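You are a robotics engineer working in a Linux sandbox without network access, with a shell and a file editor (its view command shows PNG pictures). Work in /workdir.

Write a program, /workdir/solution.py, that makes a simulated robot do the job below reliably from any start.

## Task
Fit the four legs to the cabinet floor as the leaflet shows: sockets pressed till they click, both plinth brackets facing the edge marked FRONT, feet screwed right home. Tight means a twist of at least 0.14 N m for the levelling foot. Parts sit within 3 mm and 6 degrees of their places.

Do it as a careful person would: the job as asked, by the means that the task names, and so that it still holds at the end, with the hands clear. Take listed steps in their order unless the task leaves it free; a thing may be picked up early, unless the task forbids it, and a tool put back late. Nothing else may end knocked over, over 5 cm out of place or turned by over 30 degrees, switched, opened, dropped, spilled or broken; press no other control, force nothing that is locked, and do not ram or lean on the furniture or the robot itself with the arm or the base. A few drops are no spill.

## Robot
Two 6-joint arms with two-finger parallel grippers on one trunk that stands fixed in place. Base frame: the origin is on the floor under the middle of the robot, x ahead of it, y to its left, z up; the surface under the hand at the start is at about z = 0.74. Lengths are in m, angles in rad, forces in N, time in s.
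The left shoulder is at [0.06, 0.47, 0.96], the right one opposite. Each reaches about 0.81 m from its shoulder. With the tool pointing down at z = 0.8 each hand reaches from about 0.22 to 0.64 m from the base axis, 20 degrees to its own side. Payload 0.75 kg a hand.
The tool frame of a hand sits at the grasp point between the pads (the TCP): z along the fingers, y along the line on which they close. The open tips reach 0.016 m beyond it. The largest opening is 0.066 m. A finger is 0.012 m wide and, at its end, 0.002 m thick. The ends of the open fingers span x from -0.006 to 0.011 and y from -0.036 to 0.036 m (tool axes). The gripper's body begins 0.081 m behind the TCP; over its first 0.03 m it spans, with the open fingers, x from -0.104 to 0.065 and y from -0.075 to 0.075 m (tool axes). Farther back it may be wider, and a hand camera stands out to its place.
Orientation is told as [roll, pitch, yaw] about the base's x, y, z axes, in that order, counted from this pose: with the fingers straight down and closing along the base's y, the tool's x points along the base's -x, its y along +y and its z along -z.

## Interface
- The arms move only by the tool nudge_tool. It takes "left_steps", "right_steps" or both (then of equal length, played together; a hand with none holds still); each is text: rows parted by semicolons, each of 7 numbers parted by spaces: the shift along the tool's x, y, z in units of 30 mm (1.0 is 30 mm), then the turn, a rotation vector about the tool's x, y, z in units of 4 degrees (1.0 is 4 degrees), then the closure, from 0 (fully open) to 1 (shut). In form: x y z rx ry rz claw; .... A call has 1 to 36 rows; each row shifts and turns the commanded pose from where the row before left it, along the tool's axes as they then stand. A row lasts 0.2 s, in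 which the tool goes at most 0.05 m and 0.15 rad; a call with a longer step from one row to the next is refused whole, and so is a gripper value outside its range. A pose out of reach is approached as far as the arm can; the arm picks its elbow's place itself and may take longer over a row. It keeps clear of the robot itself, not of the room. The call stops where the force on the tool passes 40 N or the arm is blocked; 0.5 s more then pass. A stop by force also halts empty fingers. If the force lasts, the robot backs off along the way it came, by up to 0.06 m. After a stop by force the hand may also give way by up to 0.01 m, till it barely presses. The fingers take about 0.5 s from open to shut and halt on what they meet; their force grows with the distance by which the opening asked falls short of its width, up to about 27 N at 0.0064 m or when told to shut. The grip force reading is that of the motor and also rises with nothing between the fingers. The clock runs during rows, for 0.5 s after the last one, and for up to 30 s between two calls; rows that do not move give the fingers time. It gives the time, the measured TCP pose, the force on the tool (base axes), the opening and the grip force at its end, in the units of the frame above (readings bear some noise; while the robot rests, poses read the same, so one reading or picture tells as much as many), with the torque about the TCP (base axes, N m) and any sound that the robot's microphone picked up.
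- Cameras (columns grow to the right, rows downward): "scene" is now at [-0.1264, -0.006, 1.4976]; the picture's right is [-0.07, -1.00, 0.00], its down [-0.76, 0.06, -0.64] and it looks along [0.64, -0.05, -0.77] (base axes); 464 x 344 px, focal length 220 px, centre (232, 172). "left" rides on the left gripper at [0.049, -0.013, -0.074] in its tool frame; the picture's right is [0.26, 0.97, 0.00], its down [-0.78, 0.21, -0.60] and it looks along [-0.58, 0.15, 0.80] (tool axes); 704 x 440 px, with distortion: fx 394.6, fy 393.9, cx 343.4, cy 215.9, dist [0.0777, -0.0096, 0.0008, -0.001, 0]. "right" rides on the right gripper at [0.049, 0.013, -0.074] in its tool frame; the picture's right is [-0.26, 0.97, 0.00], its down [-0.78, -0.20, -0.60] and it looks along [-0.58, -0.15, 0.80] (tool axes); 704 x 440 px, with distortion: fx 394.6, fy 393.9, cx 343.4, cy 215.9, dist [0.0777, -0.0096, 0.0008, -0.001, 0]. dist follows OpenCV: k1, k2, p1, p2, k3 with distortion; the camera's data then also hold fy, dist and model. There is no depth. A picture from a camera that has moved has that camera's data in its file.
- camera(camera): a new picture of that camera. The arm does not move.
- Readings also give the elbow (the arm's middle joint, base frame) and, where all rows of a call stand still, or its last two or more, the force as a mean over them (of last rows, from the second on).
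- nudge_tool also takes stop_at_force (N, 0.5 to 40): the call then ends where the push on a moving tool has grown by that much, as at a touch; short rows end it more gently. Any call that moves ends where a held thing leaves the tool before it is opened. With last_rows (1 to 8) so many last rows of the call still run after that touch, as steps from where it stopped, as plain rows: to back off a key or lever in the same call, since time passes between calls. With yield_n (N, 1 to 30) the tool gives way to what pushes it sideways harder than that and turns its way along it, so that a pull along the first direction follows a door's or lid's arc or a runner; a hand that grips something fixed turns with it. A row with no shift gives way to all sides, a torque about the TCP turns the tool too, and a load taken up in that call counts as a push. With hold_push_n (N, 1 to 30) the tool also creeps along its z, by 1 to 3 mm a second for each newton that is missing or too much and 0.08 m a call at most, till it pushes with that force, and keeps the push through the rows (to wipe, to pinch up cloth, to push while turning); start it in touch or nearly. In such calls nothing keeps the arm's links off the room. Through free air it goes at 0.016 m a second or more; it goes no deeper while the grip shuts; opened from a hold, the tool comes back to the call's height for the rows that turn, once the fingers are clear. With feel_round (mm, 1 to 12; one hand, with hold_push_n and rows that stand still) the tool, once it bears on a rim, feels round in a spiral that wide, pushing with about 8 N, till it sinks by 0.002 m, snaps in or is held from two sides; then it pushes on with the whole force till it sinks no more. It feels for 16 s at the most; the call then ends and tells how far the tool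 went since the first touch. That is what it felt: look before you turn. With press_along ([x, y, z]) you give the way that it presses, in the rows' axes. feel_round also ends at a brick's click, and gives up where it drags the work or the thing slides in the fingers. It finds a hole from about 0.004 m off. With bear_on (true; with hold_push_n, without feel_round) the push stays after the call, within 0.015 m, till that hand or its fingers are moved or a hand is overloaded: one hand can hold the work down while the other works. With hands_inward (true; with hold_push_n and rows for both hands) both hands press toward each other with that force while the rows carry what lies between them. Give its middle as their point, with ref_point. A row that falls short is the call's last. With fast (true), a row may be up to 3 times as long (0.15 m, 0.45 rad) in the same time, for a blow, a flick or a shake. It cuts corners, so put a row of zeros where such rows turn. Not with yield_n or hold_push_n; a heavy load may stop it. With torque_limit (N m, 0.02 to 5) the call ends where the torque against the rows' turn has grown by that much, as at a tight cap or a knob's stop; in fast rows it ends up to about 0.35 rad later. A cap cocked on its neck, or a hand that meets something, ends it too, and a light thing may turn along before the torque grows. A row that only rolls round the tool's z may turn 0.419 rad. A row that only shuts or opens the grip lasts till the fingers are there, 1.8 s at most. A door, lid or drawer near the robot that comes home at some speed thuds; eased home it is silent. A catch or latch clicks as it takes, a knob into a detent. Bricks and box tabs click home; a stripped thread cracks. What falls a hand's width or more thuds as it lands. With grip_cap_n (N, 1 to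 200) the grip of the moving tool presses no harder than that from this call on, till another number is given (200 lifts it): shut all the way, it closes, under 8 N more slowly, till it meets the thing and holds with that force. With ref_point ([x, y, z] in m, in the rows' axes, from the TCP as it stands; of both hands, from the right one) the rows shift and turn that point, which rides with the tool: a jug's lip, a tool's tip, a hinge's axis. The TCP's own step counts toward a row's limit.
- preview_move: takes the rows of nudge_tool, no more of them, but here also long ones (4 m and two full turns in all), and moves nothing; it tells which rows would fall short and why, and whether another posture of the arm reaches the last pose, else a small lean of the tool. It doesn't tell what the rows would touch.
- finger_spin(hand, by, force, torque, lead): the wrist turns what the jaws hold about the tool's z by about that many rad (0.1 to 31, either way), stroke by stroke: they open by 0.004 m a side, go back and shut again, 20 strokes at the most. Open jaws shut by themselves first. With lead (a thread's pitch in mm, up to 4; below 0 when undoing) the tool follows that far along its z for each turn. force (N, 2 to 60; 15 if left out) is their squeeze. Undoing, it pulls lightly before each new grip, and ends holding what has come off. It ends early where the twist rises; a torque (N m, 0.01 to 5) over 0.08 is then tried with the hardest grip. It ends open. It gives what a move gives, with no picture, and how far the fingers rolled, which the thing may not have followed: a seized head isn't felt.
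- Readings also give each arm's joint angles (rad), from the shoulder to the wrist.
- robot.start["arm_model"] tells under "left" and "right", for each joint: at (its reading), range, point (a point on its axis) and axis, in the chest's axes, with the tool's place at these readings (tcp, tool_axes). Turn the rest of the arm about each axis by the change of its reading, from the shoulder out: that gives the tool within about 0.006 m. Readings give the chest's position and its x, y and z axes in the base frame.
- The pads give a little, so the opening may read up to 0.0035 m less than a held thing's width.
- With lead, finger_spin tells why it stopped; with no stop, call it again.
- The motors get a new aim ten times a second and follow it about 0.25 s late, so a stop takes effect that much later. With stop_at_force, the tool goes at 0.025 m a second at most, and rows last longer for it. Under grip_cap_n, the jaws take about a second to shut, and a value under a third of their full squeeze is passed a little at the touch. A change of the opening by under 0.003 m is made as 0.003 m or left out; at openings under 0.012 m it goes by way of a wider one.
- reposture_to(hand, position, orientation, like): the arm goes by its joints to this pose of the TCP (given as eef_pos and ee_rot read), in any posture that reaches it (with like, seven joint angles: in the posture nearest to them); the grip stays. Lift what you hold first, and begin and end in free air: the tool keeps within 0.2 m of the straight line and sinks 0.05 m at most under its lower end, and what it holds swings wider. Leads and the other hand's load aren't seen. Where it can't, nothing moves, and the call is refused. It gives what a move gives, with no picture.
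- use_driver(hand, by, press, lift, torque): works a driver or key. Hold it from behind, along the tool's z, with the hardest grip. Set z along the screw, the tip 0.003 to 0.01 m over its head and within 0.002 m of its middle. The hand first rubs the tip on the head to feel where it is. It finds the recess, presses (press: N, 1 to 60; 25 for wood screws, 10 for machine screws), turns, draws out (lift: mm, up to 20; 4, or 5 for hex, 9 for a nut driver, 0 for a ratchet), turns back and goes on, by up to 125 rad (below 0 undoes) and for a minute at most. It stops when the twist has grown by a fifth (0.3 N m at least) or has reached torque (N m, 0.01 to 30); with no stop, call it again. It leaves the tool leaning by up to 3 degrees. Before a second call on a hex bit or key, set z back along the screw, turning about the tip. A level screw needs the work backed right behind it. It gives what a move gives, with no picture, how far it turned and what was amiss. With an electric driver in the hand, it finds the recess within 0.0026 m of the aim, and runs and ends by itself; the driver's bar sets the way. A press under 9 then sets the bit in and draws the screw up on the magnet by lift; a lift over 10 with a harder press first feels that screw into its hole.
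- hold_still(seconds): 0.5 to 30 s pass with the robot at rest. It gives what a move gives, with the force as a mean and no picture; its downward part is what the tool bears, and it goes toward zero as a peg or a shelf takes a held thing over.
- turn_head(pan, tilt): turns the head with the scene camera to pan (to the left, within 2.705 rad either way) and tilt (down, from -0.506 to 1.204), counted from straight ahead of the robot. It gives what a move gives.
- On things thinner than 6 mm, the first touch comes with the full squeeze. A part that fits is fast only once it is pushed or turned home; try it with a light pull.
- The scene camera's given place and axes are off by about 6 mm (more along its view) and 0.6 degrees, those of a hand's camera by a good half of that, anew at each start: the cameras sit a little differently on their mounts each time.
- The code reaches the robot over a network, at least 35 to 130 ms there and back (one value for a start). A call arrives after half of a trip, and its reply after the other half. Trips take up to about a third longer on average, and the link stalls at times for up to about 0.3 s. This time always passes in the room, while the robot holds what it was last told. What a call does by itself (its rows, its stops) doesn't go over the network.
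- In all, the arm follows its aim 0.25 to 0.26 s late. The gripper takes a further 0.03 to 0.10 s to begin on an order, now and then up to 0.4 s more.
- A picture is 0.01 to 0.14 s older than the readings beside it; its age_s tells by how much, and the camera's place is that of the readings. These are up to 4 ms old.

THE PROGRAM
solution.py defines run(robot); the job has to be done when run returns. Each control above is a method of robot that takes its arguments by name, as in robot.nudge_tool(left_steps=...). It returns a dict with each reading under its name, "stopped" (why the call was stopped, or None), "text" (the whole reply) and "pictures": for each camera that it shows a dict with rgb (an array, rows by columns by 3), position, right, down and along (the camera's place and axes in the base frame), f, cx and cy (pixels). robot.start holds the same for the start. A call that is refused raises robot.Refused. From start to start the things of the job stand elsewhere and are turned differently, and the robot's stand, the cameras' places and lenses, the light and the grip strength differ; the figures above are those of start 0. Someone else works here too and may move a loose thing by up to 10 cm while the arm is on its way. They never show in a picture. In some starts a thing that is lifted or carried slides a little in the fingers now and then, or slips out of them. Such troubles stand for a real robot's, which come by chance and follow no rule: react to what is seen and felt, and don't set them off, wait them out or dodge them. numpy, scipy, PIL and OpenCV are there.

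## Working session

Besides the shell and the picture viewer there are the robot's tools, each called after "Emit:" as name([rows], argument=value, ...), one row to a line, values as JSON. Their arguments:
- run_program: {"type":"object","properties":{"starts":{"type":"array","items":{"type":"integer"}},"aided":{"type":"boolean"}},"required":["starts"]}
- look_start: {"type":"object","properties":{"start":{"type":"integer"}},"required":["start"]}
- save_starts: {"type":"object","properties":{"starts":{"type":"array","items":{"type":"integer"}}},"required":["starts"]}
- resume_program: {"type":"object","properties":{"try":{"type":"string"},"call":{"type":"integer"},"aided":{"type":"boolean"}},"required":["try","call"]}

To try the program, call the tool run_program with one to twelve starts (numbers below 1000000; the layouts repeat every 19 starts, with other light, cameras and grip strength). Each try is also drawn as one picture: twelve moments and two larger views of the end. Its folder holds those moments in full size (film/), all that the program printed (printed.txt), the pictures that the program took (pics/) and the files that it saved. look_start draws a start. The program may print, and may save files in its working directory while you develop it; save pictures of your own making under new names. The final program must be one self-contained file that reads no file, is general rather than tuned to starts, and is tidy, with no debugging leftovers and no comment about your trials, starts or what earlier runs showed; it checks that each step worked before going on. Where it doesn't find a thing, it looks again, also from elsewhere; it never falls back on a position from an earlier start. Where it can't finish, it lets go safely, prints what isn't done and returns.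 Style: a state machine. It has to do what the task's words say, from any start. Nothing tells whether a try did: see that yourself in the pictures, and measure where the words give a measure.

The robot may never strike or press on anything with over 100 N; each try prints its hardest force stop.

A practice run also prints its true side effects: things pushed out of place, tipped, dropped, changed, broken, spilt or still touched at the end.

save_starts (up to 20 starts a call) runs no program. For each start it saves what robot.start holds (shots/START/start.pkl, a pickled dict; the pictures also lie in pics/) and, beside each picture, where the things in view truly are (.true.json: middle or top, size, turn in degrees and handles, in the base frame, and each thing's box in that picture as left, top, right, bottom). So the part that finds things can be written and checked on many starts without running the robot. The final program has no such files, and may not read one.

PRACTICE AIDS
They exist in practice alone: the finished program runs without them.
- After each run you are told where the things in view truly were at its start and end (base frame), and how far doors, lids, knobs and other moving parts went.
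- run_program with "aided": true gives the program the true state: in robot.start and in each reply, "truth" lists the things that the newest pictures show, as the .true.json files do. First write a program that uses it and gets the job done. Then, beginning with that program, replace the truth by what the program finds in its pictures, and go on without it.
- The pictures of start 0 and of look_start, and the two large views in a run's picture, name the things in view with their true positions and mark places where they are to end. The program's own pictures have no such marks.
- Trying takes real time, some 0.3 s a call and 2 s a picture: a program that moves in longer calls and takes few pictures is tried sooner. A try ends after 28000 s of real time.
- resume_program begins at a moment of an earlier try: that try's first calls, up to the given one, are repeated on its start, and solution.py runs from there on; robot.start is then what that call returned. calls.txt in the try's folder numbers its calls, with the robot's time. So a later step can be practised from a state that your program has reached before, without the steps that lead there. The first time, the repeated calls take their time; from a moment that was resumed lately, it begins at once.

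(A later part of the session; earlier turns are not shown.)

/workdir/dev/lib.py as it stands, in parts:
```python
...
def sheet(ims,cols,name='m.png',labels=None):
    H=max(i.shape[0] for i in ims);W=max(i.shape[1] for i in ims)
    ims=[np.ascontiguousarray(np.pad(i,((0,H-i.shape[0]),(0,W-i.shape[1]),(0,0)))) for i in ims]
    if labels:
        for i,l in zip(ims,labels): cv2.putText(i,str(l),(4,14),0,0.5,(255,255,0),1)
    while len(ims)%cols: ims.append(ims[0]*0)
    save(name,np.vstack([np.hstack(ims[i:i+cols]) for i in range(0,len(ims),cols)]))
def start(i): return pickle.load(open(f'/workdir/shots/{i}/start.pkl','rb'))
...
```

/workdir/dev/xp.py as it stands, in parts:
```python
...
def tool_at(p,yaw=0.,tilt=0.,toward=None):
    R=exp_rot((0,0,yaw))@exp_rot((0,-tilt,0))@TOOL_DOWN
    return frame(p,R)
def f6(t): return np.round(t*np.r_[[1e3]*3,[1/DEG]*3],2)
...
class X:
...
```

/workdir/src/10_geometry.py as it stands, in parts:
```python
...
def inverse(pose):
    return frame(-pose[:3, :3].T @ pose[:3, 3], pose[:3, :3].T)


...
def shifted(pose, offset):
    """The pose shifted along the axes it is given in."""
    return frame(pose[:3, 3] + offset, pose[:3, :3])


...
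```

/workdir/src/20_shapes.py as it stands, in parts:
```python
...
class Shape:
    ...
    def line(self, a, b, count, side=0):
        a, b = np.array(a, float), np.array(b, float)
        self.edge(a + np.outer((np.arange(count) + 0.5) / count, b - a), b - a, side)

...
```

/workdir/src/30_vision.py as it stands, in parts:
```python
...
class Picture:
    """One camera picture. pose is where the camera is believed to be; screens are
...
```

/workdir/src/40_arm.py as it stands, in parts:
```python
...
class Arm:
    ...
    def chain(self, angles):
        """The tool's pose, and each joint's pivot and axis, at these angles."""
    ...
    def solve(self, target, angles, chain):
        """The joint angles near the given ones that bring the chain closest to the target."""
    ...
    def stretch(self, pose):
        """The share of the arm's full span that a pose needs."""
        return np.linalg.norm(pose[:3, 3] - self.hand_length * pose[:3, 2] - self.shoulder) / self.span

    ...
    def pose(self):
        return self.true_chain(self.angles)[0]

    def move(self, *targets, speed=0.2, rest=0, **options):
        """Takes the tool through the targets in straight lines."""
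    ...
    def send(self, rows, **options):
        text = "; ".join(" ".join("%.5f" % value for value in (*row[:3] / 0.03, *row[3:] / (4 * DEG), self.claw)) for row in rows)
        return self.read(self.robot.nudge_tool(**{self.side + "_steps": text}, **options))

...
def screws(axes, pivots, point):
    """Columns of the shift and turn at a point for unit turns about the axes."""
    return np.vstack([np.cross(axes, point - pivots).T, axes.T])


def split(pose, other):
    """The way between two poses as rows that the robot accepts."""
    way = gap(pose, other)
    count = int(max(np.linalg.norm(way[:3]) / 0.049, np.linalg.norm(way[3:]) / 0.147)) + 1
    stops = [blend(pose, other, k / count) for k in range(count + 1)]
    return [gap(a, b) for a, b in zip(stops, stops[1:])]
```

```bash
cd /workdir; cat src/30_vision.py; cat dev/lib.py dev/xp.py; cat solution.py
```

```text
# ----------------------------------------------------------------------------
# Fitting the models to pictures
# ----------------------------------------------------------------------------

class Picture:
    """One camera picture. pose is where the camera is believed to be; screens are
    the shapes that stand in its view, as (shape, pose in the camera's frame, margin)."""

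    def __init__(self, data):
        self.rgb = np.asarray(data["rgb"], np.float32)
        self.size = np.array(self.rgb.shape[1::-1])
        self.focal = np.array([data["f"], data.get("fy", data["f"])], float)
        self.centre = np.array([data["cx"], data["cy"]], float)
        self.dist = np.array(data.get("dist", np.zeros(5)), float)
        self.pose = frame(data["position"], nearest_rotation(np.array([data["right"], data["down"], data["along"]]).T))
        self.screens = []
        self.channels = {}

    def pixels(self, points):
        """Pixels of points given in the camera's frame."""
        xy = np.clip(points[..., :2] / np.maximum(points[..., 2:], 1e-4), -1.5, 1.5)
        x, y = xy[..., 0], xy[..., 1]
        k1, k2, p1, p2, k3 = self.dist
        r2 = x * x + y * y
        gain = 1 + r2 * (k1 + r2 * (k2 + r2 * k3))
        return np.stack([x * gain + 2 * p1 * x * y + p2 * (r2 + 2 * x * x),
                         y * gain + p1 * (r2 + 2 * y * y) + 2 * p2 * x * y], -1) * self.focal + self.centre

    def project(self, points):
        return self.pixels(moved(inverse(self.pose), points))

    def on_plane(self, pixels, z):
        """Where the sight lines of the pixels meet the level z."""
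        matrix = np.array([[self.focal[0], 0, self.centre[0]], [0, self.focal[1], self.centre[1]], [0, 0, 1]])
        flat = cv2.undistortPoints(np.array(pixels, float).reshape(-1, 1, 2), matrix, self.dist)[:, 0]
        rays = np.c_[flat, np.ones(len(flat))] @ self.pose[:3, :3].T
        return self.pose[:3, 3] + rays * ((z - self.pose[2, 3]) / np.minimum(rays[:, 2], -1e-3))[:, None]

    def inside(self, pixels, border=3):
        return np.all((pixels >= border) & (pixels < self.size - border), -1)

    def channel(self, colour):
        """The picture in values in which things of that colour are low."""
        if colour not in self.channels:
            rgb = cv2.GaussianBlur(self.rgb, (0, 0), 0.8)
            r, g, b = rgb.transpose(2, 0, 1)
            if colour == "black":
                layers = [np.log(rgb.mean(2) + 25)]
            elif colour == "white":
                layers = [-np.log(np.minimum(r, b) + 60)]
            elif colour == "orange":
                layers = [2.0 * np.log((g + 20) / (r + 20)), 0.4 * np.log(r + 25)]
            else:
                layers = [1.5 * np.log((r + 25) / (b + 25)), np.log(g + 25)]
            self.channels[colour] = [layer.astype(np.float32) for layer in layers]
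        return self.channels[colour]

    def edge_maps(self, colour):
        """Half-size maps of how near an edge of each direction is: sixteen directions in
        which the colour begins, then eight for edges of either sign."""
        if (colour, "edges") not in self.channels:
            small = [cv2.resize(layer, None, fx=0.5, fy=0.5, interpolation=cv2.INTER_AREA) for layer in self.channel(colour)]
            slopes = np.array([[cv2.Sobel(layer, -1, dx, 1 - dx) / 8 for dx in (1, 0)] for layer in small])
            total = np.sum(slopes ** 2, (0, 1)) + 1e-9
            maps = np.empty((24,) + total.shape, np.float32)
            for k in range(8):
                across = np.float32(np.cos(k * np.pi / 8)) * slopes[:, 0] + np.float32(np.sin(k * np.pi / 8)) * slopes[:, 1]
                power = np.sum(across ** 2, 0)
                strength = np.maximum(np.sqrt(power) * (power / total) ** 4 - 0.008, 0)
                strength /= strength + 0.04
                for index, part in ((k, across[0] < 0), (k + 8, across[0] >= 0)):
                    widened = cv2.dilate(strength * part, np.ones((3, 3), np.uint8))
                    maps[index] = 0.7 * cv2.GaussianBlur(widened, (0, 0), 1.0) + 0.3 * strength * part
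                maps[k + 16] = np.maximum(maps[k], maps[k + 8])
            self.channels[colour, "edges"] = maps
        return self.channels[colour, "edges"]

    def hidden(self, points):
        """Whether points in the camera's frame lie behind one of the screens."""
        hit = np.zeros(len(points), bool)
        for shape, pose, margin in self.screens:
            back = inverse(pose)
            hit |= shape.blocks(back[:3, 3], moved(back, points), margin=margin)
        return hit


class Outline:
    """The visible edge samples of a shape at a pose in the camera's frame."""

    def __init__(self, picture, shape, pose):
        eye = inverse(pose)[:3, 3]
        points, tangents, sides = shape.samples(eye)
        index = np.flatnonzero(picture.inside(picture.pixels(moved(pose, points))) & (moved(pose, points)[:, 2] > 0.01))
        index = index[~shape.blocks(eye, points[index], margin=-0.0002)]
        index = index[~picture.hidden(moved(pose, points[index]))]
        points, tangents, sides = points[index], tangents[index], sides[index].astype(float)
        sight = points - eye
        left = unit(np.cross(tangents, sight)) * np.linalg.norm(sight, axis=1, keepdims=True) * 2 / picture.focal[0]
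        covered = [shape.blocks(eye, points + way * left, length=9.0).astype(float) for way in (1, -1)]
        self.sides = np.where(sides != 0, sides, covered[0] - covered[1])
        self.index, self.points, self.tangents = index, points, tangents
        self.pixels = picture.pixels(moved(pose, points))
        self.along = unit(picture.pixels(moved(pose, points + 1e-4 * tangents)) - self.pixels)
        self.normals = np.c_[self.along[:, 1], -self.along[:, 0]]


def edge_strength(picture, colour, outline, reach):
    """How much of an edge there is at each whole step across each sample, from -reach to reach."""
    steps = np.arange(-reach - 2, reach + 3, dtype=np.float32)
    grid = (outline.pixels[:, None, None] + outline.normals[:, None, None] * steps[:, None]
            + outline.along[:, None, None] * np.array([-1.5, 0, 1.5])[:, None, None]).astype(np.float32)
    grid = grid.reshape(-1, len(steps), 2)
    slopes = []
    for layer in picture.channel(colour):
        profile = cv2.remap(layer, grid, None, cv2.INTER_LINEAR, borderMode=cv2.BORDER_REPLICATE)
        profile = profile.reshape(-1, 3, len(steps)).mean(1)
        slopes.append((profile[:, 2:] - profile[:, :-2]) / 2)
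    strength = np.sqrt(sum(slope ** 2 for slope in slopes))
    if colour != "grey":
        strength[slopes[0] * outline.sides[:, None] > 0] = 0
    return strength


def find_edges(picture, colour, outline, reach):
    """For each sample the offset to the likeliest edge across it, and that edge's weight."""
    strength = edge_strength(picture, colour, outline, reach)
    before, here, after = strength[:, :-2], strength[:, 1:-1], strength[:, 2:]
    steps = np.arange(-reach, reach + 1)
    merit = np.where((here >= before) & (here > after), here / (here + 0.04), 0) * np.exp(-0.5 * (steps / (0.8 * reach)) ** 2)
    pick = (np.arange(len(here)), merit.argmax(1))
    bend = np.minimum(before[pick] - 2 * here[pick] + after[pick], -1e-9)
    offsets = steps[pick[1]] + np.clip(0.5 * (before[pick] - after[pick]) / bend, -0.5, 0.5)
    return offsets, np.where(merit[pick] > 0, np.clip((here[pick] - 0.012) / 0.03, 0, 1), 0)


class Fit:
    """A fitted pose in the camera's frame. match is the share of the sure edges that were
    found, support their number, and information what the picture alone tells of the pose."""

    def __init__(self, pose, match=0.0, support=0.0, information=np.zeros((6, 6))):
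        self.pose, self.match, self.support, self.information = pose, match, support, information


def pose_slopes(picture, pose, points, normals):
    """Pixels of the points, and how they move across their edges with a twist of the pose."""
    pixels = picture.pixels(moved(pose, points))
    step = 1e-5
    rate = np.stack([np.sum((picture.pixels(moved(pose, points + step * axis)) - pixels) * normals, 1)
                     for axis in np.eye(3)], 1) / step
    return pixels, np.c_[rate, np.cross(points, rate)]


def refine(picture, shape, pose, doubt, prior=None, reaches=(6, 4, 3, 2)):
    """Pulls a pose in the camera's frame onto the picture's edges. It is held to the prior
    pose as far as doubt, the covariance of its twist, demands."""
    prior = pose if prior is None else prior
    stiffness = np.linalg.inv(doubt)
    for reach in reaches:
        outline = Outline(picture, shape, pose)
        if len(outline.points) < 8:
            return Fit(pose)
        offsets, weights = find_edges(picture, shape.colour, outline, reach)
        targets = outline.pixels + outline.normals * offsets[:, None]
        for width in (0.7 * reach, 0.45 * reach, 0.3 * reach):
            pixels, slopes = pose_slopes(picture, pose, outline.points, outline.normals)
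            misses = np.sum((targets - pixels) * outline.normals, 1)
            trust = weights / (1 + (misses / max(width, 0.8)) ** 2) ** 2 / max(width, 0.8) ** 2
            information = slopes.T @ (slopes * trust[:, None])
            pull = slopes.T @ (trust * misses) - stiffness @ gap(prior, pose)
            pose = nudged(pose, np.linalg.solve(information + stiffness, pull))
    hits = weights * np.exp(-0.5 * (misses / 1.2) ** 2)
    sure = outline.sides != 0
    return Fit(pose, hits[sure].sum() / max(sure.sum(), 1), hits.sum(), information)


def merits(picture, colour, outline, poses, covered=None):
    """How well the outline lies on the picture's edges at each of many poses in the camera's frame."""
    keep = slice(None, None, 1 + len(outline.points) // 110)
    sides = outline.sides[keep] * (colour != "grey")
    turns = poses[:, :3, :3].transpose(0, 2, 1).astype(np.float32)
    points = outline.points[keep].astype(np.float32) @ turns + poses[:, None, :3, 3].astype(np.float32)
    tangents = outline.tangents[keep].astype(np.float32) @ turns
    along = tangents[..., :2] - points[..., :2] * (tangents[..., 2:] / points[..., 2:])
    direction = np.rint(np.arctan2(-along[..., 0], along[..., 1]) * (8 / np.pi)).astype(int)
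    layer = np.where(sides == 0, 16 + direction % 8, (direction + 8 * (sides < 0)) % 16)
    pixels = picture.pixels(points)
    x, y = np.clip(np.rint(pixels / 2 - 0.25).astype(int), 0, picture.size // 2 - 1).transpose(2, 0, 1)
    seen = picture.inside(pixels) if covered is None else picture.inside(pixels) & ~covered[y, x]
    return np.where(seen, picture.edge_maps(colour)[layer, y, x], 0.15).mean(1)


def twisted(pose, twists):
    """The poses that many twists lead to."""
    steps = np.tile(np.eye(4), (len(twists), 1, 1))
    steps[:, :3, :3] = Rotation.from_rotvec(twists[:, 3:]).as_matrix()
    steps[:, :3, 3] = twists[:, :3]
    return pose @ steps


def locate(picture, shape, pose, doubt, count=2000, tries=3):
    """Searches round a pose in the camera's frame, as far as the doubt in it suggests,
    and refines the likeliest finds."""
    outline = Outline(picture, shape, pose)
    if len(outline.points) < 8:
        return Fit(pose)
    random, root = np.random.default_rng(0), np.linalg.cholesky(doubt)

    def rate(draws):
        return merits(picture, shape.colour, outline, twisted(pose, draws @ root.T)) * (1 - 0.006 * np.sum(draws ** 2, 1))

    draws = random.normal(size=(count, 6))
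    draws = draws[np.argsort(-rate(draws))[:12]]
    for width in (0.3, 0.15, 0.07):
        near = draws[:, None] + random.normal(size=(12, 40, 6)) * width * (np.arange(40) > 0)[:, None]
        rating = rate(near.reshape(-1, 6)).reshape(12, 40)
        draws = near[np.arange(12), rating.argmax(1)]
    starts = [pose] + list(twisted(pose, draws[np.argsort(-rating.max(1))[:tries]] @ root.T))
    return max((refine(picture, shape, start, doubt, pose) for start in starts), key=lambda fit: fit.support * (1 + fit.match))

import glob, os, sys, pickle, json, time
import numpy as np, cv2
from scipy.spatial import ConvexHull
from scipy.spatial.transform import Rotation
from scipy.optimize import least_squares
np.set_printoptions(precision=4,suppress=True,linewidth=170)
for _f in sorted(glob.glob('/workdir/src/[0-9]*.py')):
    exec(compile(open(_f).read(),_f,'exec'),globals())
def save(n,rgb): cv2.imwrite('/workdir/tmp/'+n,np.ascontiguousarray(rgb[...,::-1]))
def readpose(r,h): return frame(r[h+'_eef_pos'],Rotation.from_euler('xyz',r[h+'_ee_rot']).as_matrix()@TOOL_DOWN)
def draw(pic,items,scale=1,gamma=0.6,flip=True):
    im=(255*(pic.rgb/255.)**gamma).astype(np.uint8)
    im=cv2.resize(im,None,fx=scale,fy=scale,interpolation=cv2.INTER_CUBIC)
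    for shape,pose,*col in items:
        o=Outline(pic,shape,pose)
        for p,s in zip(o.pixels,o.sides):
            q=(p+0.5)*scale-0.5
            cv2.circle(im,(int(q[0]*16),int(q[1]*16)),int(12*max(1,scale/2)),col[0] if col else ((255,0,0) if s else (0,255,255)),-1,cv2.LINE_AA,4)
    return np.ascontiguousarray(im[::-1,::-1]) if flip else im
def sheet(ims,cols,name='m.png',labels=None):
    H=max(i.shape[0] for i in ims);W=max(i.shape[1] for i in ims)
    ims=[np.ascontiguousarray(np.pad(i,((0,H-i.shape[0]),(0,W-i.shape[1]),(0,0)))) for i in ims]
    if labels:
        for i,l in zip(ims,labels): cv2.putText(i,str(l),(4,14),0,0.5,(255,255,0),1)
    while len(ims)%cols: ims.append(ims[0]*0)
    save(name,np.vstack([np.hstack(ims[i:i+cols]) for i in range(0,len(ims),cols)]))
def start(i): return pickle.load(open(f'/workdir/shots/{i}/start.pkl','rb'))
def truth(i):
    th={}
    for c in ['scene','left','right']:
        for t in json.load(open(f'/workdir/shots/{i}/pics/000_{c}.true.json'))['things']:
            th[(t['name'],tuple(t['centre']))]=t
    return list(th.values())
def calibrate(build,params,free,views,sigma,iters=4,reach=3,pri=0.003):
    """views: list of [picture, pose]; fits the free params of build(params) with a pose per view."""
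    params=dict(params); p0=dict(params)
    for it in range(iters):
        shape=build(**params); alt=[build(**{**params,k:params[k]+1e-5}) for k in free]
        H=np.eye(len(free))/pri**2; g=np.array([p0[k]-params[k] for k in free])/pri**2; rs=[]
        for v in views:
            pic=v[0]; f=refine(pic,shape,v[1],doubt_of(sigma),reaches=(5,3,2) if it==0 else (3,2)); v[1]=pose=f.pose
            o=Outline(pic,shape,pose)
            if len(o.points)<8: continue
            off,w=find_edges(pic,shape.colour,o,reach)
            px,J=pose_slopes(pic,pose,o.points,o.normals)
            eye=inverse(pose)[:3,3]
            A=np.stack([np.sum((pic.pixels(moved(pose,a.samples(eye)[0][o.index]))-px)*o.normals,1)/1e-5 for a in alt],1)
            w=w/(1+(off/(0.5*reach))**2)**2
            Hjj=J.T@(J*w[:,None])+np.diag(sigma**-2.); Hja=J.T@(A*w[:,None])
            H+=A.T@(A*w[:,None])-Hja.T@np.linalg.solve(Hjj,Hja); g+=A.T@(w*off)-Hja.T@np.linalg.solve(Hjj,J.T@(w*off))
            rs.append(np.sqrt((w*off**2).sum()/w.sum()))
        d=np.linalg.solve(H,g)
        for k,x in zip(free,d): params[k]+=x
    sd=np.sqrt(np.diag(np.linalg.inv(H)))
    print('rms %.2f'%np.mean(rs),' '.join('%s=%.2f(%.2f)'%(k,params[k]*1e3,s*1e3) for k,s in zip(free,sd)))
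    return params
import sys; sys.path.insert(0,'/workdir/dev')
from lib import *
FL=floor_shape()
def tpose(t,z): return upright(t['centre'][0],t['centre'][1],z,(t['yaw']+90)*DEG)
def tool_at(p,yaw=0.,tilt=0.,toward=None):
    R=exp_rot((0,0,yaw))@exp_rot((0,-tilt,0))@TOOL_DOWN
    return frame(p,R)
def f6(t): return np.round(t*np.r_[[1e3]*3,[1/DEG]*3],2)
class Tap:
    def __init__(s,robot): s.r=robot; s.start=robot.start; s.Refused=robot.Refused; s.n=0; s.truth=robot.start.get('truth'); s.log=open('trace.txt','w')
    def __getattr__(s,name):
        def call(**k):
            t=time.time(); r=getattr(s.r,name)(**k); s.n+=1
            if r.get('truth'): s.truth=r['truth']
            extra=[l for l in r['text'].split('\n') if not any(l.startswith(x) for x in ('left_','right_','time_s','chest','head pan','truth')) and 'joints allow' not in l]
            a={x:(v if not x.endswith('steps') else len(v.split(';'))) for x,v in k.items()}
            h='left' if 'left_steps' in k or k.get('hand')=='left' else 'right'
            s.log.write('%d %.1fs %s %s %s | %s\n'%(s.n,time.time()-t,name,a,[r.get(h+x) for x in('_eef_pos','_wrist_force','_ft_torque','_opening')] if name!='camera' else '',' '.join(extra)[:400] if name!='camera' else '')); s.log.flush()
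            return r
        return call
class X:
    def __init__(s,robot,load=None):
        s.robot=robot=Tap(robot)
        if load:
            s.arms,s.S=pickle.load(open(load,'rb'))
            for a in s.arms: a.robot=robot; a.read(robot.start) if a.side+'_eef_pos' in robot.start else None
            s.L,s.R=s.arms; return
        s.arms=[Arm(robot,'left'),Arm(robot,'right')]; s.L,s.R=s.arms
        W=tpose(s.things('cabinet floor')[0],0.758)
        s.S=Survey(s.arms,(W[0,3],W[1,3],yaw_of(W)),0.758)
        for a in s.arms:
            a.find_mount(robot.start['pictures'][a.side]); s.sight(a,a.picture(robot.start['pictures'][a.side]))
    def save(s,name):
        for a in s.arms: a.robot=None; a.reply=None
        pickle.dump((s.arms,s.S),open(name,'wb')); print('saved',name,'call',s.robot.n)
        for a in s.arms: a.robot=s.robot
    def things(s,name): return [t for t in s.robot.truth if t['name']==name]
    def scene(s,name=None):
        s.robot.camera(camera='scene'); return [(t['centre'],t['yaw'],t['tilt']) for t in s.things(name or 'cabinet floor')]
    def sight(s,a,pic=None,quiet=True):
        pic=pic or a.look(); p,c=s.S.expect(a)
        f=locate(pic,FL,p,2*c+doubt_of(spread(1,1,0.3,0.3)),count=6000 if np.trace(c[:3,:3])>1e-4 else 500)
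        m=inverse(a.mount)
        if not quiet: print('sight',a.side,'%.2f %3.0f'%(f.match,f.support),f6(gap(inverse(p)@m,inverse(f.pose)@m)))
        if f.match>0.6 and f.support>40: s.S.add(a,f); pic.pose=a.pose@a.mount
        return pic
    def calibrate(s):
        for a in s.arms:
            o=s.R if a is s.L else s.L; w=a.sign
            o.move(tool_at((0.30,-w*0.33,1.0)))
            B=s.S.floor
            for p,yaw,tilt in (((-0.15,0.1,0.14),-30,0),((-0.10,0.13,0.08),-10,12),((-0.14,0.04,0.07),25,0),((-0.05,0.14,0.12),-60,10),((-0.16,0.12,0.06),0,0)):
                P=moved(B,np.array(p)*(1,w,1)); T=tool_at(P,w*yaw*DEG,tilt*DEG)
                while a.stretch(T)>0.97: T=shifted(T,0.01*unit((a.shoulder-T[:3,3])*(1,1,0)))
                a.move(T,rest=1); s.sight(a,quiet=False)
import sys; sys.path.insert(0,'/workdir/dev')
from xp import *
def run(robot):
    x=X(robot,'/workdir/runs/010_start1/cal.pkl'); L,R=x.arms; log=[]
    for p in ((0.50,0.13,0.82),(0.40,0.16,0.82)):
        T=tool_at(p); L.move(shifted(T,(0,0,0.03)),T,rest=2)
        for kind,n in (('zero',3),('tiny',10),('long',5),('down',8)):
            for i in range(n):
                row={'zero':[np.zeros(6)]*2,'tiny':[np.r_[0,0,1e-5*(-1)**i,0,0,0]],'long':[np.r_[0,0,1e-5*(-1)**i,0,0,0]]+[np.zeros(6)]*5,'down':[np.r_[0,0,2e-3,0,0,0]]}[kind]
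                r=L.send(row); a=L.angles; pic=L.look(); b=L.angles
                pp,c=x.S.expect(L); f=locate(pic,FL,pp,2*c+doubt_of(spread(1,1,0.3,0.3)),count=300)
                log.append((kind,np.array(r['left_joint angles'])[JOINTS],a,b,L.true_chain(a)[0],L.true_chain(b)[0],x.S.floor@inverse(f.pose)@inverse(L.mount),T))
    pickle.dump(log,open('log.pkl','wb'))
```

```bash
cd /workdir; ls runs; cat > solution.py <<'EOF'
import sys; sys.path.insert(0,'/workdir/dev')
from xp import *
LEAD=np.array([6,10,8,10,8,8])/1e3
def jrun(a,path,rest=0,ff=True,**opt):
    angles,slack=a.angles,a.slack
    aim=a.chain(angles+SAG+slack)[0]; rows=[]
    for goal in path:
        if ff: slack=np.clip(slack+8*(goal-angles),np.minimum(slack,-0.85*PLAY),np.maximum(slack,0.85*PLAY))
        angles,last,aim=goal,aim,a.chain(goal+SAG+slack)[0]
        rows+=split(last,aim)
    a.send(rows+[np.zeros(6)]*rest,**opt)
    a.slack=np.clip(slack+angles-a.angles,-PLAY,PLAY)
def run(robot):
    x=X(robot,'/workdir/runs/010_start1/cal.pkl'); L,R=x.arms
    R.move(tool_at((0.3,-0.33,1.0)))
    for p,yaw in (((0.50,0.13,0.80),0),((0.40,0.16,0.80),0.5),((0.35,0.0,0.83),-0.5),((0.56,0.18,0.87),0.2),((0.4,0.3,0.85),0)):
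        T=tool_at(p,yaw); a=L
        a.move(shifted(T,(0,0,0.06)))
        goal=a.solve(T,a.angles,a.true_chain)
        down=a.solve(shifted(T,-0.01*UP),goal,a.true_chain)-goal
        way=np.where(down>=0,1,-1)*LEAD
        print(p,'stretch %.2f'%a.stretch(T),'down',np.round(down*1e3,1))
        jrun(a,[goal-4*way,goal-4*way,goal-3*way,goal-2*way,goal-1.5*way,goal-way])
        print('  ',np.round((goal-a.angles)*np.sign(way)*1e3,1),f6(gap(T,a.pose)))
        for share in (0.6,0.9,1,1):
            step=np.clip(share*(goal-a.angles)/way,0,None)*way
            jrun(a,[a.angles+step],ff=False)
            print('  ',np.round((goal-a.angles)*np.sign(way)*1e3,1),f6(gap(T,a.pose)))
EOF
```

```text
002_start1
003_start0
004_start0
005_start0
006_start1
007_start1
007_start10
007_start5
008_start1
009_start1
010_start1
011_start1
```

Emit:
resume_program(try="010_start1", call=24, aided=true)

```text
start 1: the program ran to its end; ended at 69 s after 31 calls; force stops 0; side effects: none; picture: runs/012_start1/film.png
truly, at the start (base frame, m): cabinet floor middle [0.549, 0.004, 0.749], turned -100.0 degrees; leg tube middle [0.469, -0.301, 0.788], turned -86.0 degrees; leg tube middle [0.543, -0.296, 0.788], turned -86.0 degrees; leg tube middle [0.618, -0.291, 0.788], turned -86.0 degrees; leg tube middle [0.693, -0.286, 0.788], turned -86.0 degrees; plinth bracket middle [0.669, 0.277, 0.748], turned -74.0 degrees; plinth bracket middle [0.694, 0.387, 0.748], turned -105.0 degrees; leg socket middle [0.454, 0.256, 0.76], turned -88.0 degrees; levelling foot middle [0.474, -0.385, 0.767], turned -86.0 degrees; leg socket middle [0.403, 0.38, 0.76], turned -98.0 degrees; levelling foot middle [0.549, -0.38, 0.767], turned -86.0 degrees; leg socket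 middle [0.567, 0.277, 0.76], turned -96.0 degrees; levelling foot middle [0.624, -0.375, 0.767], turned -86.0 degrees; leg socket middle [0.549, 0.399, 0.76], turned -107.0 degrees; levelling foot middle [0.699, -0.37, 0.767], turned -86.0 degrees; leg rack middle [0.584, -0.336, 0.754], turned -86.0 degrees
truly, at the end (base frame, m): cabinet floor middle [0.549, 0.004, 0.749], turned -100.0 degrees; leg tube middle [0.469, -0.301, 0.788], turned -86.0 degrees; leg tube middle [0.543, -0.296, 0.788], turned -86.0 degrees; leg tube middle [0.618, -0.291, 0.788], turned -86.0 degrees; leg tube middle [0.693, -0.286, 0.788], turned -86.0 degrees; plinth bracket middle [0.669, 0.277, 0.748], turned -74.0 degrees; plinth bracket middle [0.694, 0.387, 0.748], turned -105.0 degrees; leg socket middle [0.454, 0.256, 0.76], turned -88.0 degrees; levelling foot middle [0.474, -0.385, 0.767], turned -86.0 degrees; leg socket middle [0.403, 0.38, 0.76], turned -98.0 degrees; levelling foot middle [0.549, -0.38, 0.767], turned -86.0 degrees; leg socket middle [0.567, 0.277, 0.76], turned -96.0 degrees; levelling foot middle [0.624, -0.375, 0.767], turned -86.0 degrees; leg socket middle [0.549, 0.399, 0.76], turned -107.0 degrees; levelling foot middle [0.699, -0.37, 0.767], turned -86.0 degrees; leg rack middle [0.584, -0.336, 0.754], turned -86.0 degrees
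(0.5, 0.13, 0.8) stretch 0.92 down [ -0.1  15.3   5.3  -0.  -20.6   0. ]
   [ 6.7 -4.7 19.6 12.7  9.5  9. ] [ 1.31 -6.75 -3.    0.74  0.18  0.67]
   [ 2.  -3.2 11.9  3.1  2.8  1.4] [-0.9  -2.83 -1.58  0.34 -0.16  0.13]
   [ 1.6 -3.1  2.5  0.2  6.7  0.9] [ 1.44 -0.07  1.02 -0.25  0.34  0.14]
   [-1.3 -3.8  2.3 -0.7  6.5  0.6] [ 0.42  1.43  1.44 -0.31  0.34 -0.03]
   [ -2.1  -6.5  -5.5  -0.7 -10.6   2.4] [-0.31  1.36  5.2  -0.08  0.04  0.03]
(0.4, 0.16, 0.8) stretch 0.76 down [ -0.1  19.7   3.7  -0.1 -23.4   0. ]
   [ 5.9  4.1  0.2 14.9 -5.7  4.1] [ 4.25 -3.4  -1.99  0.77  0.47  0.07]
   [ 1.  -1.   0.2  3.  -8.1 -1.2] [ 0.41 -1.71  0.43  0.44  0.   -0.12]
   [  0.4  -1.1  -1.    0.6 -10.1  -0.1] [-0.18 -1.46  0.74  0.45 -0.12 -0.01]
   [  0.7   0.1  -2.4   0.6 -10.3  -0.4] [ 0.03 -1.22  0.54  0.44 -0.12 -0.01]
   [ 0.6 -2.6 -3.  -4.4 -2.3 -4.3] [-0.05  1.19  1.94 -0.25 -0.13 -0.07]
(0.35, 0.0, 0.83) stretch 0.92 down [ -0.1  13.    9.8  -0.  -22.8   0. ]
   [ 4.4 -1.9 11.3 14.3  4.  12.7] [ 0.73 -5.53 -2.23  0.84  0.12  0.75]
   [ 4.1 -4.  10.   1.6  3.1  2.4] [-0.16 -3.07 -0.68  0.16 -0.1   0.35]
   [ 1.6 -5.1  5.1 -4.5  5.2 -3.6] [ 0.24  0.12  1.34 -0.36  0.13 -0.05]
   [-0.5 -5.5 -9.9 -4.  -2.6 -3.9] [ 2.14  2.35  5.88 -0.55  0.53 -0.18]
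   [ -2.2  -3.7 -14.5  -3.5  -6.6  -5.2] [ 1.92  3.26  6.18 -0.5   0.48 -0.36]
(0.56, 0.18, 0.87) stretch 0.97 down [ -0.1   4.5  24.8  -0.  -29.2   0.1]
   [ 5.3 -2.7  1.8  7.8 10.8 11.9] [ 4.58 -2.12  0.97 -0.11  0.79  0.97]
   [ 3.2 -1.8 -3.8  1.3 -6.2  2.8] [ 1.23 -1.76  2.18  0.08  0.03  0.34]
   [-1.2 -3.2 -1.9  0.9  1.5 -0.5] [ 0.43  1.04  2.44 -0.22  0.32 -0.1 ]
   [-1.6 -3.2 -2.5 -0.1 -4.8 -0.5] [-0.71  0.61  2.62 -0.04  0.04 -0.12]
   [-1.7 -2.9 -3.5 -0.1 -5.5 -0.4] [-0.73  0.71  2.72 -0.04  0.04 -0.12]
(0.4, 0.3, 0.85) stretch 0.64 down [ -0.1  20.4   9.4  -0.2 -29.8   0.1]
   [ 3.8  9.7 -6.7  5.2 -6.7  5.1] [ 1.17 -1.95 -2.08  0.46 -0.39  0.33]
   [ 2.   3.3 -7.6  4.8 -5.   2.7] [ 2.08 -0.68  0.57  0.21  0.07  0.1 ]
   [ 1.9 -0.2 -8.5  0.7 -4.5  0.3] [ 2.51  0.31  2.12 -0.08  0.23  0.11]
   [-1.7 -2.1 -6.5 -0.6 -1.8  1.3] [ 1.8   1.7   2.35 -0.2   0.34  0.  ]
   [-1.7 -2.7 -7.5 -1.2  2.5 -0.9] [ 2.92  2.37  2.78 -0.38  0.63 -0.1 ]
```

```bash
cd /workdir; cat > tmp/a.py <<'EOF'
import sys; sys.path.insert(0,'/workdir/dev')
from xp import *
log=pickle.load(open('runs/011_start1/log.pkl','rb'))
for k,raw,a,b,Pa,Pb,Pv,T in log[:30]:
    print(k.ljust(5),np.round((raw-log[0][1])*1e3,1),np.round((a-raw)*1e3,1),np.round((b-raw)*1e3,1),f6(gap(Pv,Pa)),f6(gap(Pv,Pb)))
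EOF
python tmp/a.py; tail -8 runs/012_start1/trace.txt; python -c "
import pickle
s=pickle.load(open('/workdir/shots/1/start.pkl','rb'))
print({k:v for k,v in s.items() if k not in ('pictures','text')})
print({k:v for k,v in s['pictures']['left'].items() if k!='rgb'})"
```

```text
zero  [0. 0. 0. 0. 0. 0.] [ 1.2  1.1 -1.2  0.4 -0.2  1.6] [ 2.1  5.2 -8.4  0.2  5.4  1.9] [-0.64  0.88  0.1   0.08 -0.2   0.09] [-0.64  0.31  0.28 -0.02 -0.09  0.12]
zero  [0. 2. 0. 0. 0. 0.] [ 1.1 -0.  -3.2  0.4  0.9  1.5] [ 2.1  3.6 -9.2  0.2  5.4  2. ] [-0.67  0.84 -0.    0.07 -0.18  0.09] [-0.59  0.26  0.26 -0.01 -0.09  0.12]
zero  [ 0.  2. -1.  0. -2.  0.] [ 1.   0.3 -2.9  0.4  3.3  1.3] [ 2.   3.7 -8.5  0.1  7.3  1.9] [-0.62  0.94  0.06  0.07 -0.17  0.1 ] [-0.57  0.34  0.32 -0.   -0.1   0.13]
tiny  [ 0.  2. -1.  0. -2.  0.] [ 1.   0.9 -4.1  0.4  3.9  1.3] [ 1.9  3.9 -9.   0.1  7.2  1.9] [-0.4   0.88 -0.07  0.08 -0.16  0.11] [-0.36  0.37  0.17  0.01 -0.1   0.13]
tiny  [ 0.  2. -1.  0. -2.  0.] [ 0.1  2.3 -5.7  0.4  4.   0.3] [ 2.1  4.  -9.2  0.   7.1  2.1] [-0.98  1.25  0.38  0.07 -0.17  0.12] [-0.45  0.34  0.32  0.01 -0.12  0.14]
tiny  [ 0.  2. -1.  0. -2.  0.] [-0.1  2.6 -6.4  0.4  4.3  0.2] [ 1.9  4.2 -9.7  0.   7.1  2. ] [-0.89  1.24  0.28  0.05 -0.15  0.12] [-0.37  0.32  0.21 -0.   -0.11  0.13]
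tiny  [ 0.  2. -3.  0. -2.  0.] [-0.   3.4 -5.5  0.4  4.7  0.2] [ 1.8  4.5 -8.2 -0.   7.2  1.9] [-0.86  1.17  0.33  0.06 -0.13  0.12] [-0.35  0.35  0.15  0.01 -0.11  0.13]
tiny  [ 0.  2. -3.  0. -2.  0.] [-0.3  1.2 -1.4  0.8 -0.   0.1] [  1.7   6.7 -11.5  -0.1   8.    1.7] [-0.57  0.99 -0.18  0.16 -0.16  0.04] [-0.36 -0.05 -0.06  0.   -0.03  0.07]
tiny  [ 0.  2. -3.  0. -2.  0.] [-0.3  1.2 -1.4  0.8 -0.   0.1] [  1.7   6.6 -11.3  -0.1   7.7   1.8] [-0.52  1.04 -0.19  0.17 -0.15  0.05] [-0.33 -0.01 -0.07  0.01 -0.03  0.08]
tiny  [ 0.  3. -3.  0. -2.  0.] [-0.4  0.6 -2.1  0.8  0.3 -0. ] [  1.7   6.1 -12.4  -0.1   8.2   1.8] [-0.59  1.08 -0.13  0.15 -0.16  0.06] [-0.4  -0.07 -0.02  0.   -0.05  0.09]
tiny  [ 0.  3. -3.  0. -2.  0.] [-0.5  1.1 -2.7  0.7  0.4 -0.1] [  1.7   6.2 -12.1  -0.2   7.7   1.9] [-0.66  1.16  0.02  0.17 -0.16  0.07] [-0.39  0.01  0.12  0.02 -0.06  0.1 ]
tiny  [ 0.  3. -5.  0. -2.  0.] [-0.4  1.3 -1.2  0.8  0.7 -0. ] [  1.6   6.5 -10.8  -0.2   8.    1.7] [-0.57  1.07 -0.05  0.17 -0.15  0.08] [-0.4   0.01  0.05  0.03 -0.05  0.1 ]
tiny  [ 0.  3. -5.  0. -2.  0.] [-0.1  0.9 -1.3  0.8  1.3  0.2] [  1.6   6.4 -10.6  -0.2   7.8   1.8] [-0.37  0.92 -0.44  0.15 -0.14  0.07] [-0.32 -0.04 -0.05  0.01 -0.05  0.09]
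long  [ 0.  3. -5.  0. -2.  0.] [-0.2  1.4 -1.9  0.8  1.4  0.1] [  1.5   6.8 -11.1  -0.3   7.7   1.8] [-0.36  0.98 -0.39  0.16 -0.13  0.08] [-0.32  0.02 -0.    0.02 -0.05  0.1 ]
long  [ 0.  3. -5.  0. -2.  0.] [-0.3  1.9 -2.6  0.8  1.5 -0. ] [  1.4   7.2 -11.6  -0.4   7.7   1.7] [-0.45  1.06 -0.23  0.17 -0.15  0.09] [-0.42  0.1   0.15  0.03 -0.08  0.12]
long  [ 0.  3. -5.  0. -2.  0.] [-0.4  2.  -2.6  0.8  1.4  0.9] [  1.3   7.7 -12.1  -0.4   7.7   1.6] [-0.32  1.02 -0.32  0.16 -0.13  0.03] [-0.39  0.06  0.06  0.02 -0.06  0.11]
long  [ 0.  5. -5.  0. -2.  0.] [-0.5  0.5 -3.2  0.8  1.5  0.8] [  1.3   5.8 -12.   -0.4   7.4   1.6] [-0.39  1.04 -0.26  0.17 -0.13  0.04] [-0.37  0.08  0.11  0.03 -0.06  0.11]
long  [ 0.  5. -7.  0. -2.  0.] [-0.6  1.  -1.8  0.8  1.6  0.7] [ 1.1  5.2 -8.6 -0.7  6.4  1.8] [-0.35  0.92 -0.43  0.16 -0.09  0.01] [-0.25  0.19 -0.07  0.01 -0.05  0.06]
down  [ 0.  5. -7.  0. -9.  0.] [-0.5  0.1 -0.2 -0.2 -0.2 -0.4] [ 1.   3.8 -5.1 -0.7  3.7  1.6] [-0.3   0.83 -0.82  0.09 -0.09  0.04] [ 0.07  0.21 -0.17 -0.02  0.01  0.01]
down  [  0.   7.  -5.   0. -16.   0.] [-0.5  0.3 -2.4 -0.7  2.6 -0.1] [ 1.2  4.5 -9.2 -0.9  7.2  2. ] [-0.22  0.91 -0.8   0.04 -0.08  0.03] [-0.03 -0.03 -0.45 -0.04  0.    0.01]
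down  [  0.   9.  -3.   0. -20.   0.] [-0.2  1.2 -2.3 -0.7  1.7  0.5] [ 0.9  5.  -8.4 -0.8  6.   1.6] [-0.14  0.73 -0.57  0.06 -0.08  0.02] [-0.05  0.07 -0.22 -0.01  0.    0.02]
down  [ -2.  12.   0.   0. -25.   0.] [ 1.6  0.8 -3.  -0.8  1.8  0.6] [ 2.7  3.5 -7.5 -1.   5.1  1.8] [-0.1   0.76 -0.55  0.02 -0.07  0.01] [ 0.06  0.18 -0.31 -0.04 -0.01  0.01]
down  [ -2.  16.   2.   0. -30.   0.] [ 1.6  0.9 -1.9 -1.4  2.3  0.9] [ 2.9  4.7 -8.3 -0.7  7.2  1.7] [-0.78  1.28  0.18  0.05 -0.25  0.13] [-0.51  0.41  0.44 -0.   -0.13  0.15]
down  [ -2.  19.   2.   0. -33.   0.] [ 1.   0.6  0.5  0.2 -0.9  0.2] [  2.8   6.3 -10.1  -1.2   6.8   1.6] [-0.5   1.28  0.15  0.17 -0.24  0.11] [-0.56  0.3   0.29  0.01 -0.16  0.15]
down  [ -2.  21.   6.   0. -40.   0.] [ 0.9  0.1 -1.2 -1.   0.7  1.8] [ 2.3  4.6 -8.7 -1.1  5.8  1.5] [-0.06  1.03 -0.64  0.05 -0.14 -0.08] [ 0.04  0.13 -0.27 -0.02 -0.04  0.02]
down  [ -2.  24.   7.   0. -46.   0.] [ 0.5 -0.6 -0.5  0.5  1.4 -0.7] [ 2.2  4.7 -9.6 -1.   7.8  1.2] [ 0.08  0.88 -0.83  0.12 -0.09  0.02] [ 0.04  0.01 -0.46 -0.03 -0.02  0.03]
zero  [  80. -327.  627.   -2. -316.   88.] [ 0.1  1.5 -0.6  1.9  0.6 -1.2] [ 1.5  4.4 -5.3  0.3  4.3  1.5] [ 0.07  0.88 -0.62  0.08  0.06 -0.04] [-0.07  0.25 -0.45 -0.05  0.09 -0.07]
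zero  [  80. -327.  629.   -2. -316.   88.] [-0.   1.1 -1.5  1.9 -0.1 -1.3] [ 1.8  4.9 -6.9  0.3  4.3  1.7] [-0.04  1.   -0.8   0.12  0.01 -0.05] [-0.03  0.2  -0.4  -0.05  0.08 -0.07]
zero  [  80. -325.  629.   -2. -316.   88.] [ 0.4 -0.6 -1.7  1.   0.4 -0.4] [ 1.8  2.9 -6.4  0.2  4.3  1.6] [-0.06  0.96 -0.85  0.09 -0.01 -0.05] [-0.04  0.28 -0.45 -0.04  0.08 -0.06]
tiny  [  80. -325.  629.   -2. -316.   88.] [ 0.2 -0.2 -1.7  1.7  0.7 -1.1] [ 1.8  2.9 -6.4  0.5  4.3  1.3] [-0.05  1.01 -0.83  0.09  0.04 -0.06] [-0.11  0.22 -0.62 -0.03  0.07 -0.07]
24 0.5s nudge_tool {'left_steps': 1} [[0.5597, 0.1882, 0.866], [1.8, -1.4, 0.8], [-0.01, 0.07, 0.0], 0.066] | 
25 0.5s nudge_tool {'left_steps': 1} [[0.5597, 0.1883, 0.8659], [1.7, -1.4, 0.2], [0.0, 0.04, -0.02], 0.066] | 
26 1.2s nudge_tool {'left_steps': 6} [[0.3994, 0.3096, 0.908], [2.1, -1.7, -0.7], [0.0, 0.0, 0.05], 0.066] | 
27 1.4s nudge_tool {'left_steps': 7} [[0.3976, 0.3049, 0.8515], [0.6, -0.2, 1.8], [0.0, 0.01, 0.01], 0.066] | 
28 0.7s nudge_tool {'left_steps': 1} [[0.3967, 0.3062, 0.8489], [-0.2, 0.4, 1.1], [-0.01, 0.01, -0.02], 0.066] | 
29 0.6s nudge_tool {'left_steps': 1} [[0.3963, 0.3072, 0.8474], [-1.1, -0.3, 0.6], [0.0, 0.03, -0.02], 0.066] | 
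30 0.7s nudge_tool {'left_steps': 1} [[0.397, 0.3086, 0.8472], [0.3, 0.2, 0.5], [-0.06, -0.03, 0.01], 0.066] | 
31 0.6s nudge_tool {'left_steps': 1} [[0.3959, 0.3093, 0.8468], [-0.9, 1.1, 0.7], [-0.01, -0.01, -0.06], 0.066] | 
{'stopped': None, 'time_s': 0.0, 'left_eef_pos': [0.3613, 0.2103, 0.9868], 'left_ee_rot': [0.014, 0.016, -0.002], 'left_wrist_force': [0.1, 0.4, -0.7], 'left_ft_torque': [0.03, 0.02, -0.02], 'left_opening': 0.066, 'left_gripper_force': 0.1, 'left_joint angles': [0.712, 0.166, 0.0, 1.606, 0.0, 1.393, 0.71], 'left_elbow': [0.1421, 0.399, 1.2459], 'right_eef_pos': [0.371, -0.1892, 0.986], 'right_ee_rot': [-0.014, 0.017, 0.005], 'right_wrist_force': [0.3, 0.0, 0.6], 'right_ft_torque': [-0.01, 0.0, 0.0], 'right_opening': 0.066, 'right_gripper_force': 0.2, 'right_joint angles': [0.733, 0.236, 0.0, 1.508, 0.002, 1.421, 0.728], 'right_elbow': [0.155, -0.3841, 1.2383], 'chest position': [0.0, 0.0002, 0.9598], 'chest axes': [[1.0, 0.0, 0.0], [0.0, 1.0, 0.0], [0.0, 0.0, 1.0]], 'head pan, tilt': [-0.101, 0.983], 'arm_model': {'left': {'at': [0.71175, 0.16511, 0.0, 1.60588, -0.00035, 1.39207, 0.70965], 'range': [[-3.05433, 3.05433], [-1.81514, 1.22173], [0.0, 0.0], [0.03491, 3.10669], [-3.05433, 3.05433], [-1.8326, 2.19911], [-3.05433, 3.05433]], 'point': [[0.06, 0.47, -0.048], [0.06, 0.47, 0.0], [0.06, 0.47, 0.0], [0.1418, 0.3994, 0.2861], [0.2902, 0.2714, 0.2464], [0.3645, 0.2074, 0.2265], [0.3628, 0.2089, 0.1218]], 'axis': [[0.0, 0.0, -1.0], [0.6531, 0.7573, 0.0], [0.0, 0.0, 0.0], [0.6531, 0.7573, 0.0], [-0.7421, 0.6401, 0.1989], [0.6531, 0.7572, 0.0003], [0.0161, -0.0143, 0.9998]], 'slides': [False, False, False, False, False, False, False], 'tcp': [0.3613, 0.2103, 0.0268], 'tool_axes': [[-0.9999, 0.0012, 0.0153], [0.0014, 0.9999, 0.0143], [-0.0153, 0.0143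, -0.9998]]}, 'right': {'at': [0.73356, 0.23649, 0.0, 1.50814, 0.00087, 1.41983, 0.72763], 'range': [[-3.05433, 3.05433], [-1.81514, 1.22173], [0.0, 0.0], [0.03491, 3.10669], [-3.05433, 3.05433], [-1.8326, 2.19911], [-3.05433, 3.05433]], 'point': [[0.06, -0.47, -0.048], [0.06, -0.47, 0.0], [0.06, -0.47, 0.0], [0.1552, -0.3842, 0.2777], [0.3015, -0.2523, 0.2431], [0.3747, -0.1864, 0.2258], [0.3728, -0.1879, 0.1211]], 'axis': [[0.0, 0.0, 1.0], [-0.6695, 0.7428, 0.0], [0.0, 0.0, 0.0], [-0.6695, 0.7428, 0.0], [0.7316, 0.6594, -0.1729], [-0.6694, 0.7429, 0.0009], [-0.0176, -0.0146, -0.9997]], 'slides': [False, False, False, False, False, False, False], 'tcp': [0.3712, -0.1893, 0.0261], 'tool_axes': [[-0.9998, -0.0048, 0.0169], [-0.0051, 0.9999, -0.0146], [-0.0168, -0.0146, -0.9998]]}}}
{'position': array([0.3137, 0.1955, 1.0609]), 'right': array([-0.2545,  0.9669,  0.0204]), 'down': array([0.7856, 0.1944, 0.5873]), 'along': array([ 0.5639,  0.1655, -0.8091]), 'f': 394.6, 'cx': 343.4, 'cy': 215.9, 'fy': 393.9, 'dist': array([ 0.0777, -0.0096,  0.0008, -0.001 ,  0.    ]), 'model': 'radial', 'age_s': 0.107}
```

```bash
cd /workdir; cat > solution.py <<'EOF'
import sys; sys.path.insert(0,'/workdir/dev')
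from xp import *
def run(robot):
    x=X(robot,'/workdir/runs/010_start1/cal.pkl'); L,R=x.arms; log=[]
    R.move(tool_at((0.3,-0.33,1.0)))
    a=L; T=tool_at((0.50,0.13,0.86)); a.move(shifted(T,(0,0,0.05)),T,rest=2)
    aim=a.angles+SAG+a.slack
    for j,step in ((0,2e-3),(1,4e-3),(2,3e-3),(4,3e-3),(3,3e-3),(5,3e-3)):
        for d in [1]*10+[-1]*18+[1]*8:
            new=aim+np.eye(6)[j]*step*d
            r=a.send(split(a.chain(aim)[0],a.chain(new)[0])); aim=new
            log.append((j,aim,np.array(r['left_joint angles'])[JOINTS],a.angles,np.r_[r['left_wrist_force'],r['left_ft_torque']],screws(*a.chain(a.angles)[:0:-1],a.chain(a.angles)[0][:3,3]),r['time_s']))
    pickle.dump(log,open('log.pkl','wb'))
EOF
cat > tmp/a.py <<'EOF'
import sys; sys.path.insert(0,'/workdir/dev')
from xp import *
for side,M in (('left',LEFT_CAMERA),('right',RIGHT_CAMERA)):
    G=[]
    for i in range(19):
        s=start(i); m=s['arm_model'][side]
        class Rb: pass
        rb=Rb(); rb.start=s; a=Arm(rb,side)
        G.append(f6(gap(a.tip,Picture(s['pictures'][side]).pose@inverse(M))))
    print(np.mean(G,0),np.std(G,0))
EOF
python tmp/a.py
```

```text
[-0.0689 -0.3853  0.1384  0.0084  0.0063  0.0179] [0.4715 0.5074 0.1332 0.0537 0.051  0.0569]
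[ 0.0695 -0.1816 -0.24   -0.0542  0.0063 -0.0268] [0.8716 0.9878 0.8346 0.0495 0.0533 0.0569]
```

Emit:
resume_program(try="010_start1", call=24, aided=true)

```text
start 1: the program ran to its end; ended at 203 s after 218 calls; force stops 0; side effects: none; picture: runs/013_start1/film.png
truly, at the start (base frame, m): cabinet floor middle [0.549, 0.004, 0.749], turned -100.0 degrees; leg tube middle [0.469, -0.301, 0.788], turned -86.0 degrees; leg tube middle [0.543, -0.296, 0.788], turned -86.0 degrees; leg tube middle [0.618, -0.291, 0.788], turned -86.0 degrees; leg tube middle [0.693, -0.286, 0.788], turned -86.0 degrees; plinth bracket middle [0.669, 0.277, 0.748], turned -74.0 degrees; plinth bracket middle [0.694, 0.387, 0.748], turned -105.0 degrees; leg socket middle [0.454, 0.256, 0.76], turned -88.0 degrees; levelling foot middle [0.474, -0.385, 0.767], turned -86.0 degrees; leg socket middle [0.403, 0.38, 0.76], turned -98.0 degrees; levelling foot middle [0.549, -0.38, 0.767], turned -86.0 degrees; leg socket middle [0.567, 0.277, 0.76], turned -96.0 degrees; levelling foot middle [0.624, -0.375, 0.767], turned -86.0 degrees; leg socket middle [0.549, 0.399, 0.76], turned -107.0 degrees; levelling foot middle [0.699, -0.37, 0.767], turned -86.0 degrees; leg rack middle [0.584, -0.336, 0.754], turned -86.0 degrees
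truly, at the end (base frame, m): cabinet floor middle [0.549, 0.004, 0.749], turned -100.0 degrees; leg tube middle [0.469, -0.301, 0.788], turned -86.0 degrees; leg tube middle [0.543, -0.296, 0.788], turned -86.0 degrees; leg tube middle [0.618, -0.291, 0.788], turned -86.0 degrees; leg tube middle [0.693, -0.286, 0.788], turned -86.0 degrees; plinth bracket middle [0.669, 0.277, 0.748], turned -74.0 degrees; plinth bracket middle [0.694, 0.387, 0.748], turned -105.0 degrees; leg socket middle [0.454, 0.256, 0.76], turned -88.0 degrees; levelling foot middle [0.474, -0.385, 0.767], turned -86.0 degrees; leg socket middle [0.403, 0.38, 0.76], turned -98.0 degrees; levelling foot middle [0.549, -0.38, 0.767], turned -86.0 degrees; leg socket middle [0.567, 0.277, 0.76], turned -96.0 degrees; levelling foot middle [0.624, -0.375, 0.767], turned -86.0 degrees; leg socket middle [0.549, 0.399, 0.76], turned -107.0 degrees; levelling foot middle [0.699, -0.37, 0.767], turned -86.0 degrees; leg rack middle [0.584, -0.336, 0.754], turned -86.0 degrees
```

```bash
cd /workdir; python -c "import matplotlib; print(matplotlib.__version__)"; cat > tmp/a.py <<'EOF'
import sys; sys.path.insert(0,'/workdir/dev')
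from xp import *
log=pickle.load(open('runs/013_start1/log.pkl','rb'))
ims=[]
for j in range(6):
    l=[e for e in log if e[0]==j]
    aim=np.array([e[1] for e in l]); raw=np.array([e[2] for e in l]); an=np.array([e[3] for e in l]); tau=np.array([e[5].T@e[4] for e in l])
    im=np.full((330,400,3),255,np.uint8)
    def plot(y,col,sc=4,th=1):
        cv2.polylines(im,[np.int32(np.c_[20+10*np.arange(len(y)),165-sc*y])],False,col,th,cv2.LINE_AA)
    for g in range(-40,41,10): cv2.line(im,(0,165-4*g),(400,165-4*g),(220,220,220))
    sc=4
    for k in range(6):
        if k!=j: plot((an[:,k]-an[0,k])*1e3,(160,200,160))
    plot((aim[:,j]-aim[0,j])*1e3,(0,0,0)); plot((raw[:,j]-raw[0,j])*1e3,(255,0,0)); plot((an[:,j]-raw[0,j])*1e3,(255,150,0))
    plot(tau[:,j]*(10 if j<3 else 50),(0,0,255))
    ims.append(im)
sheet(ims,3,labels=range(6))
EOF
python tmp/a.py
```

```text
Traceback (most recent call last):
  File "<string>", line 1, in <module>
    import matplotlib; print(matplotlib.__version__)
    ^^^^^^^^^^^^^^^^^
ModuleNotFoundError: No module named 'matplotlib'
```

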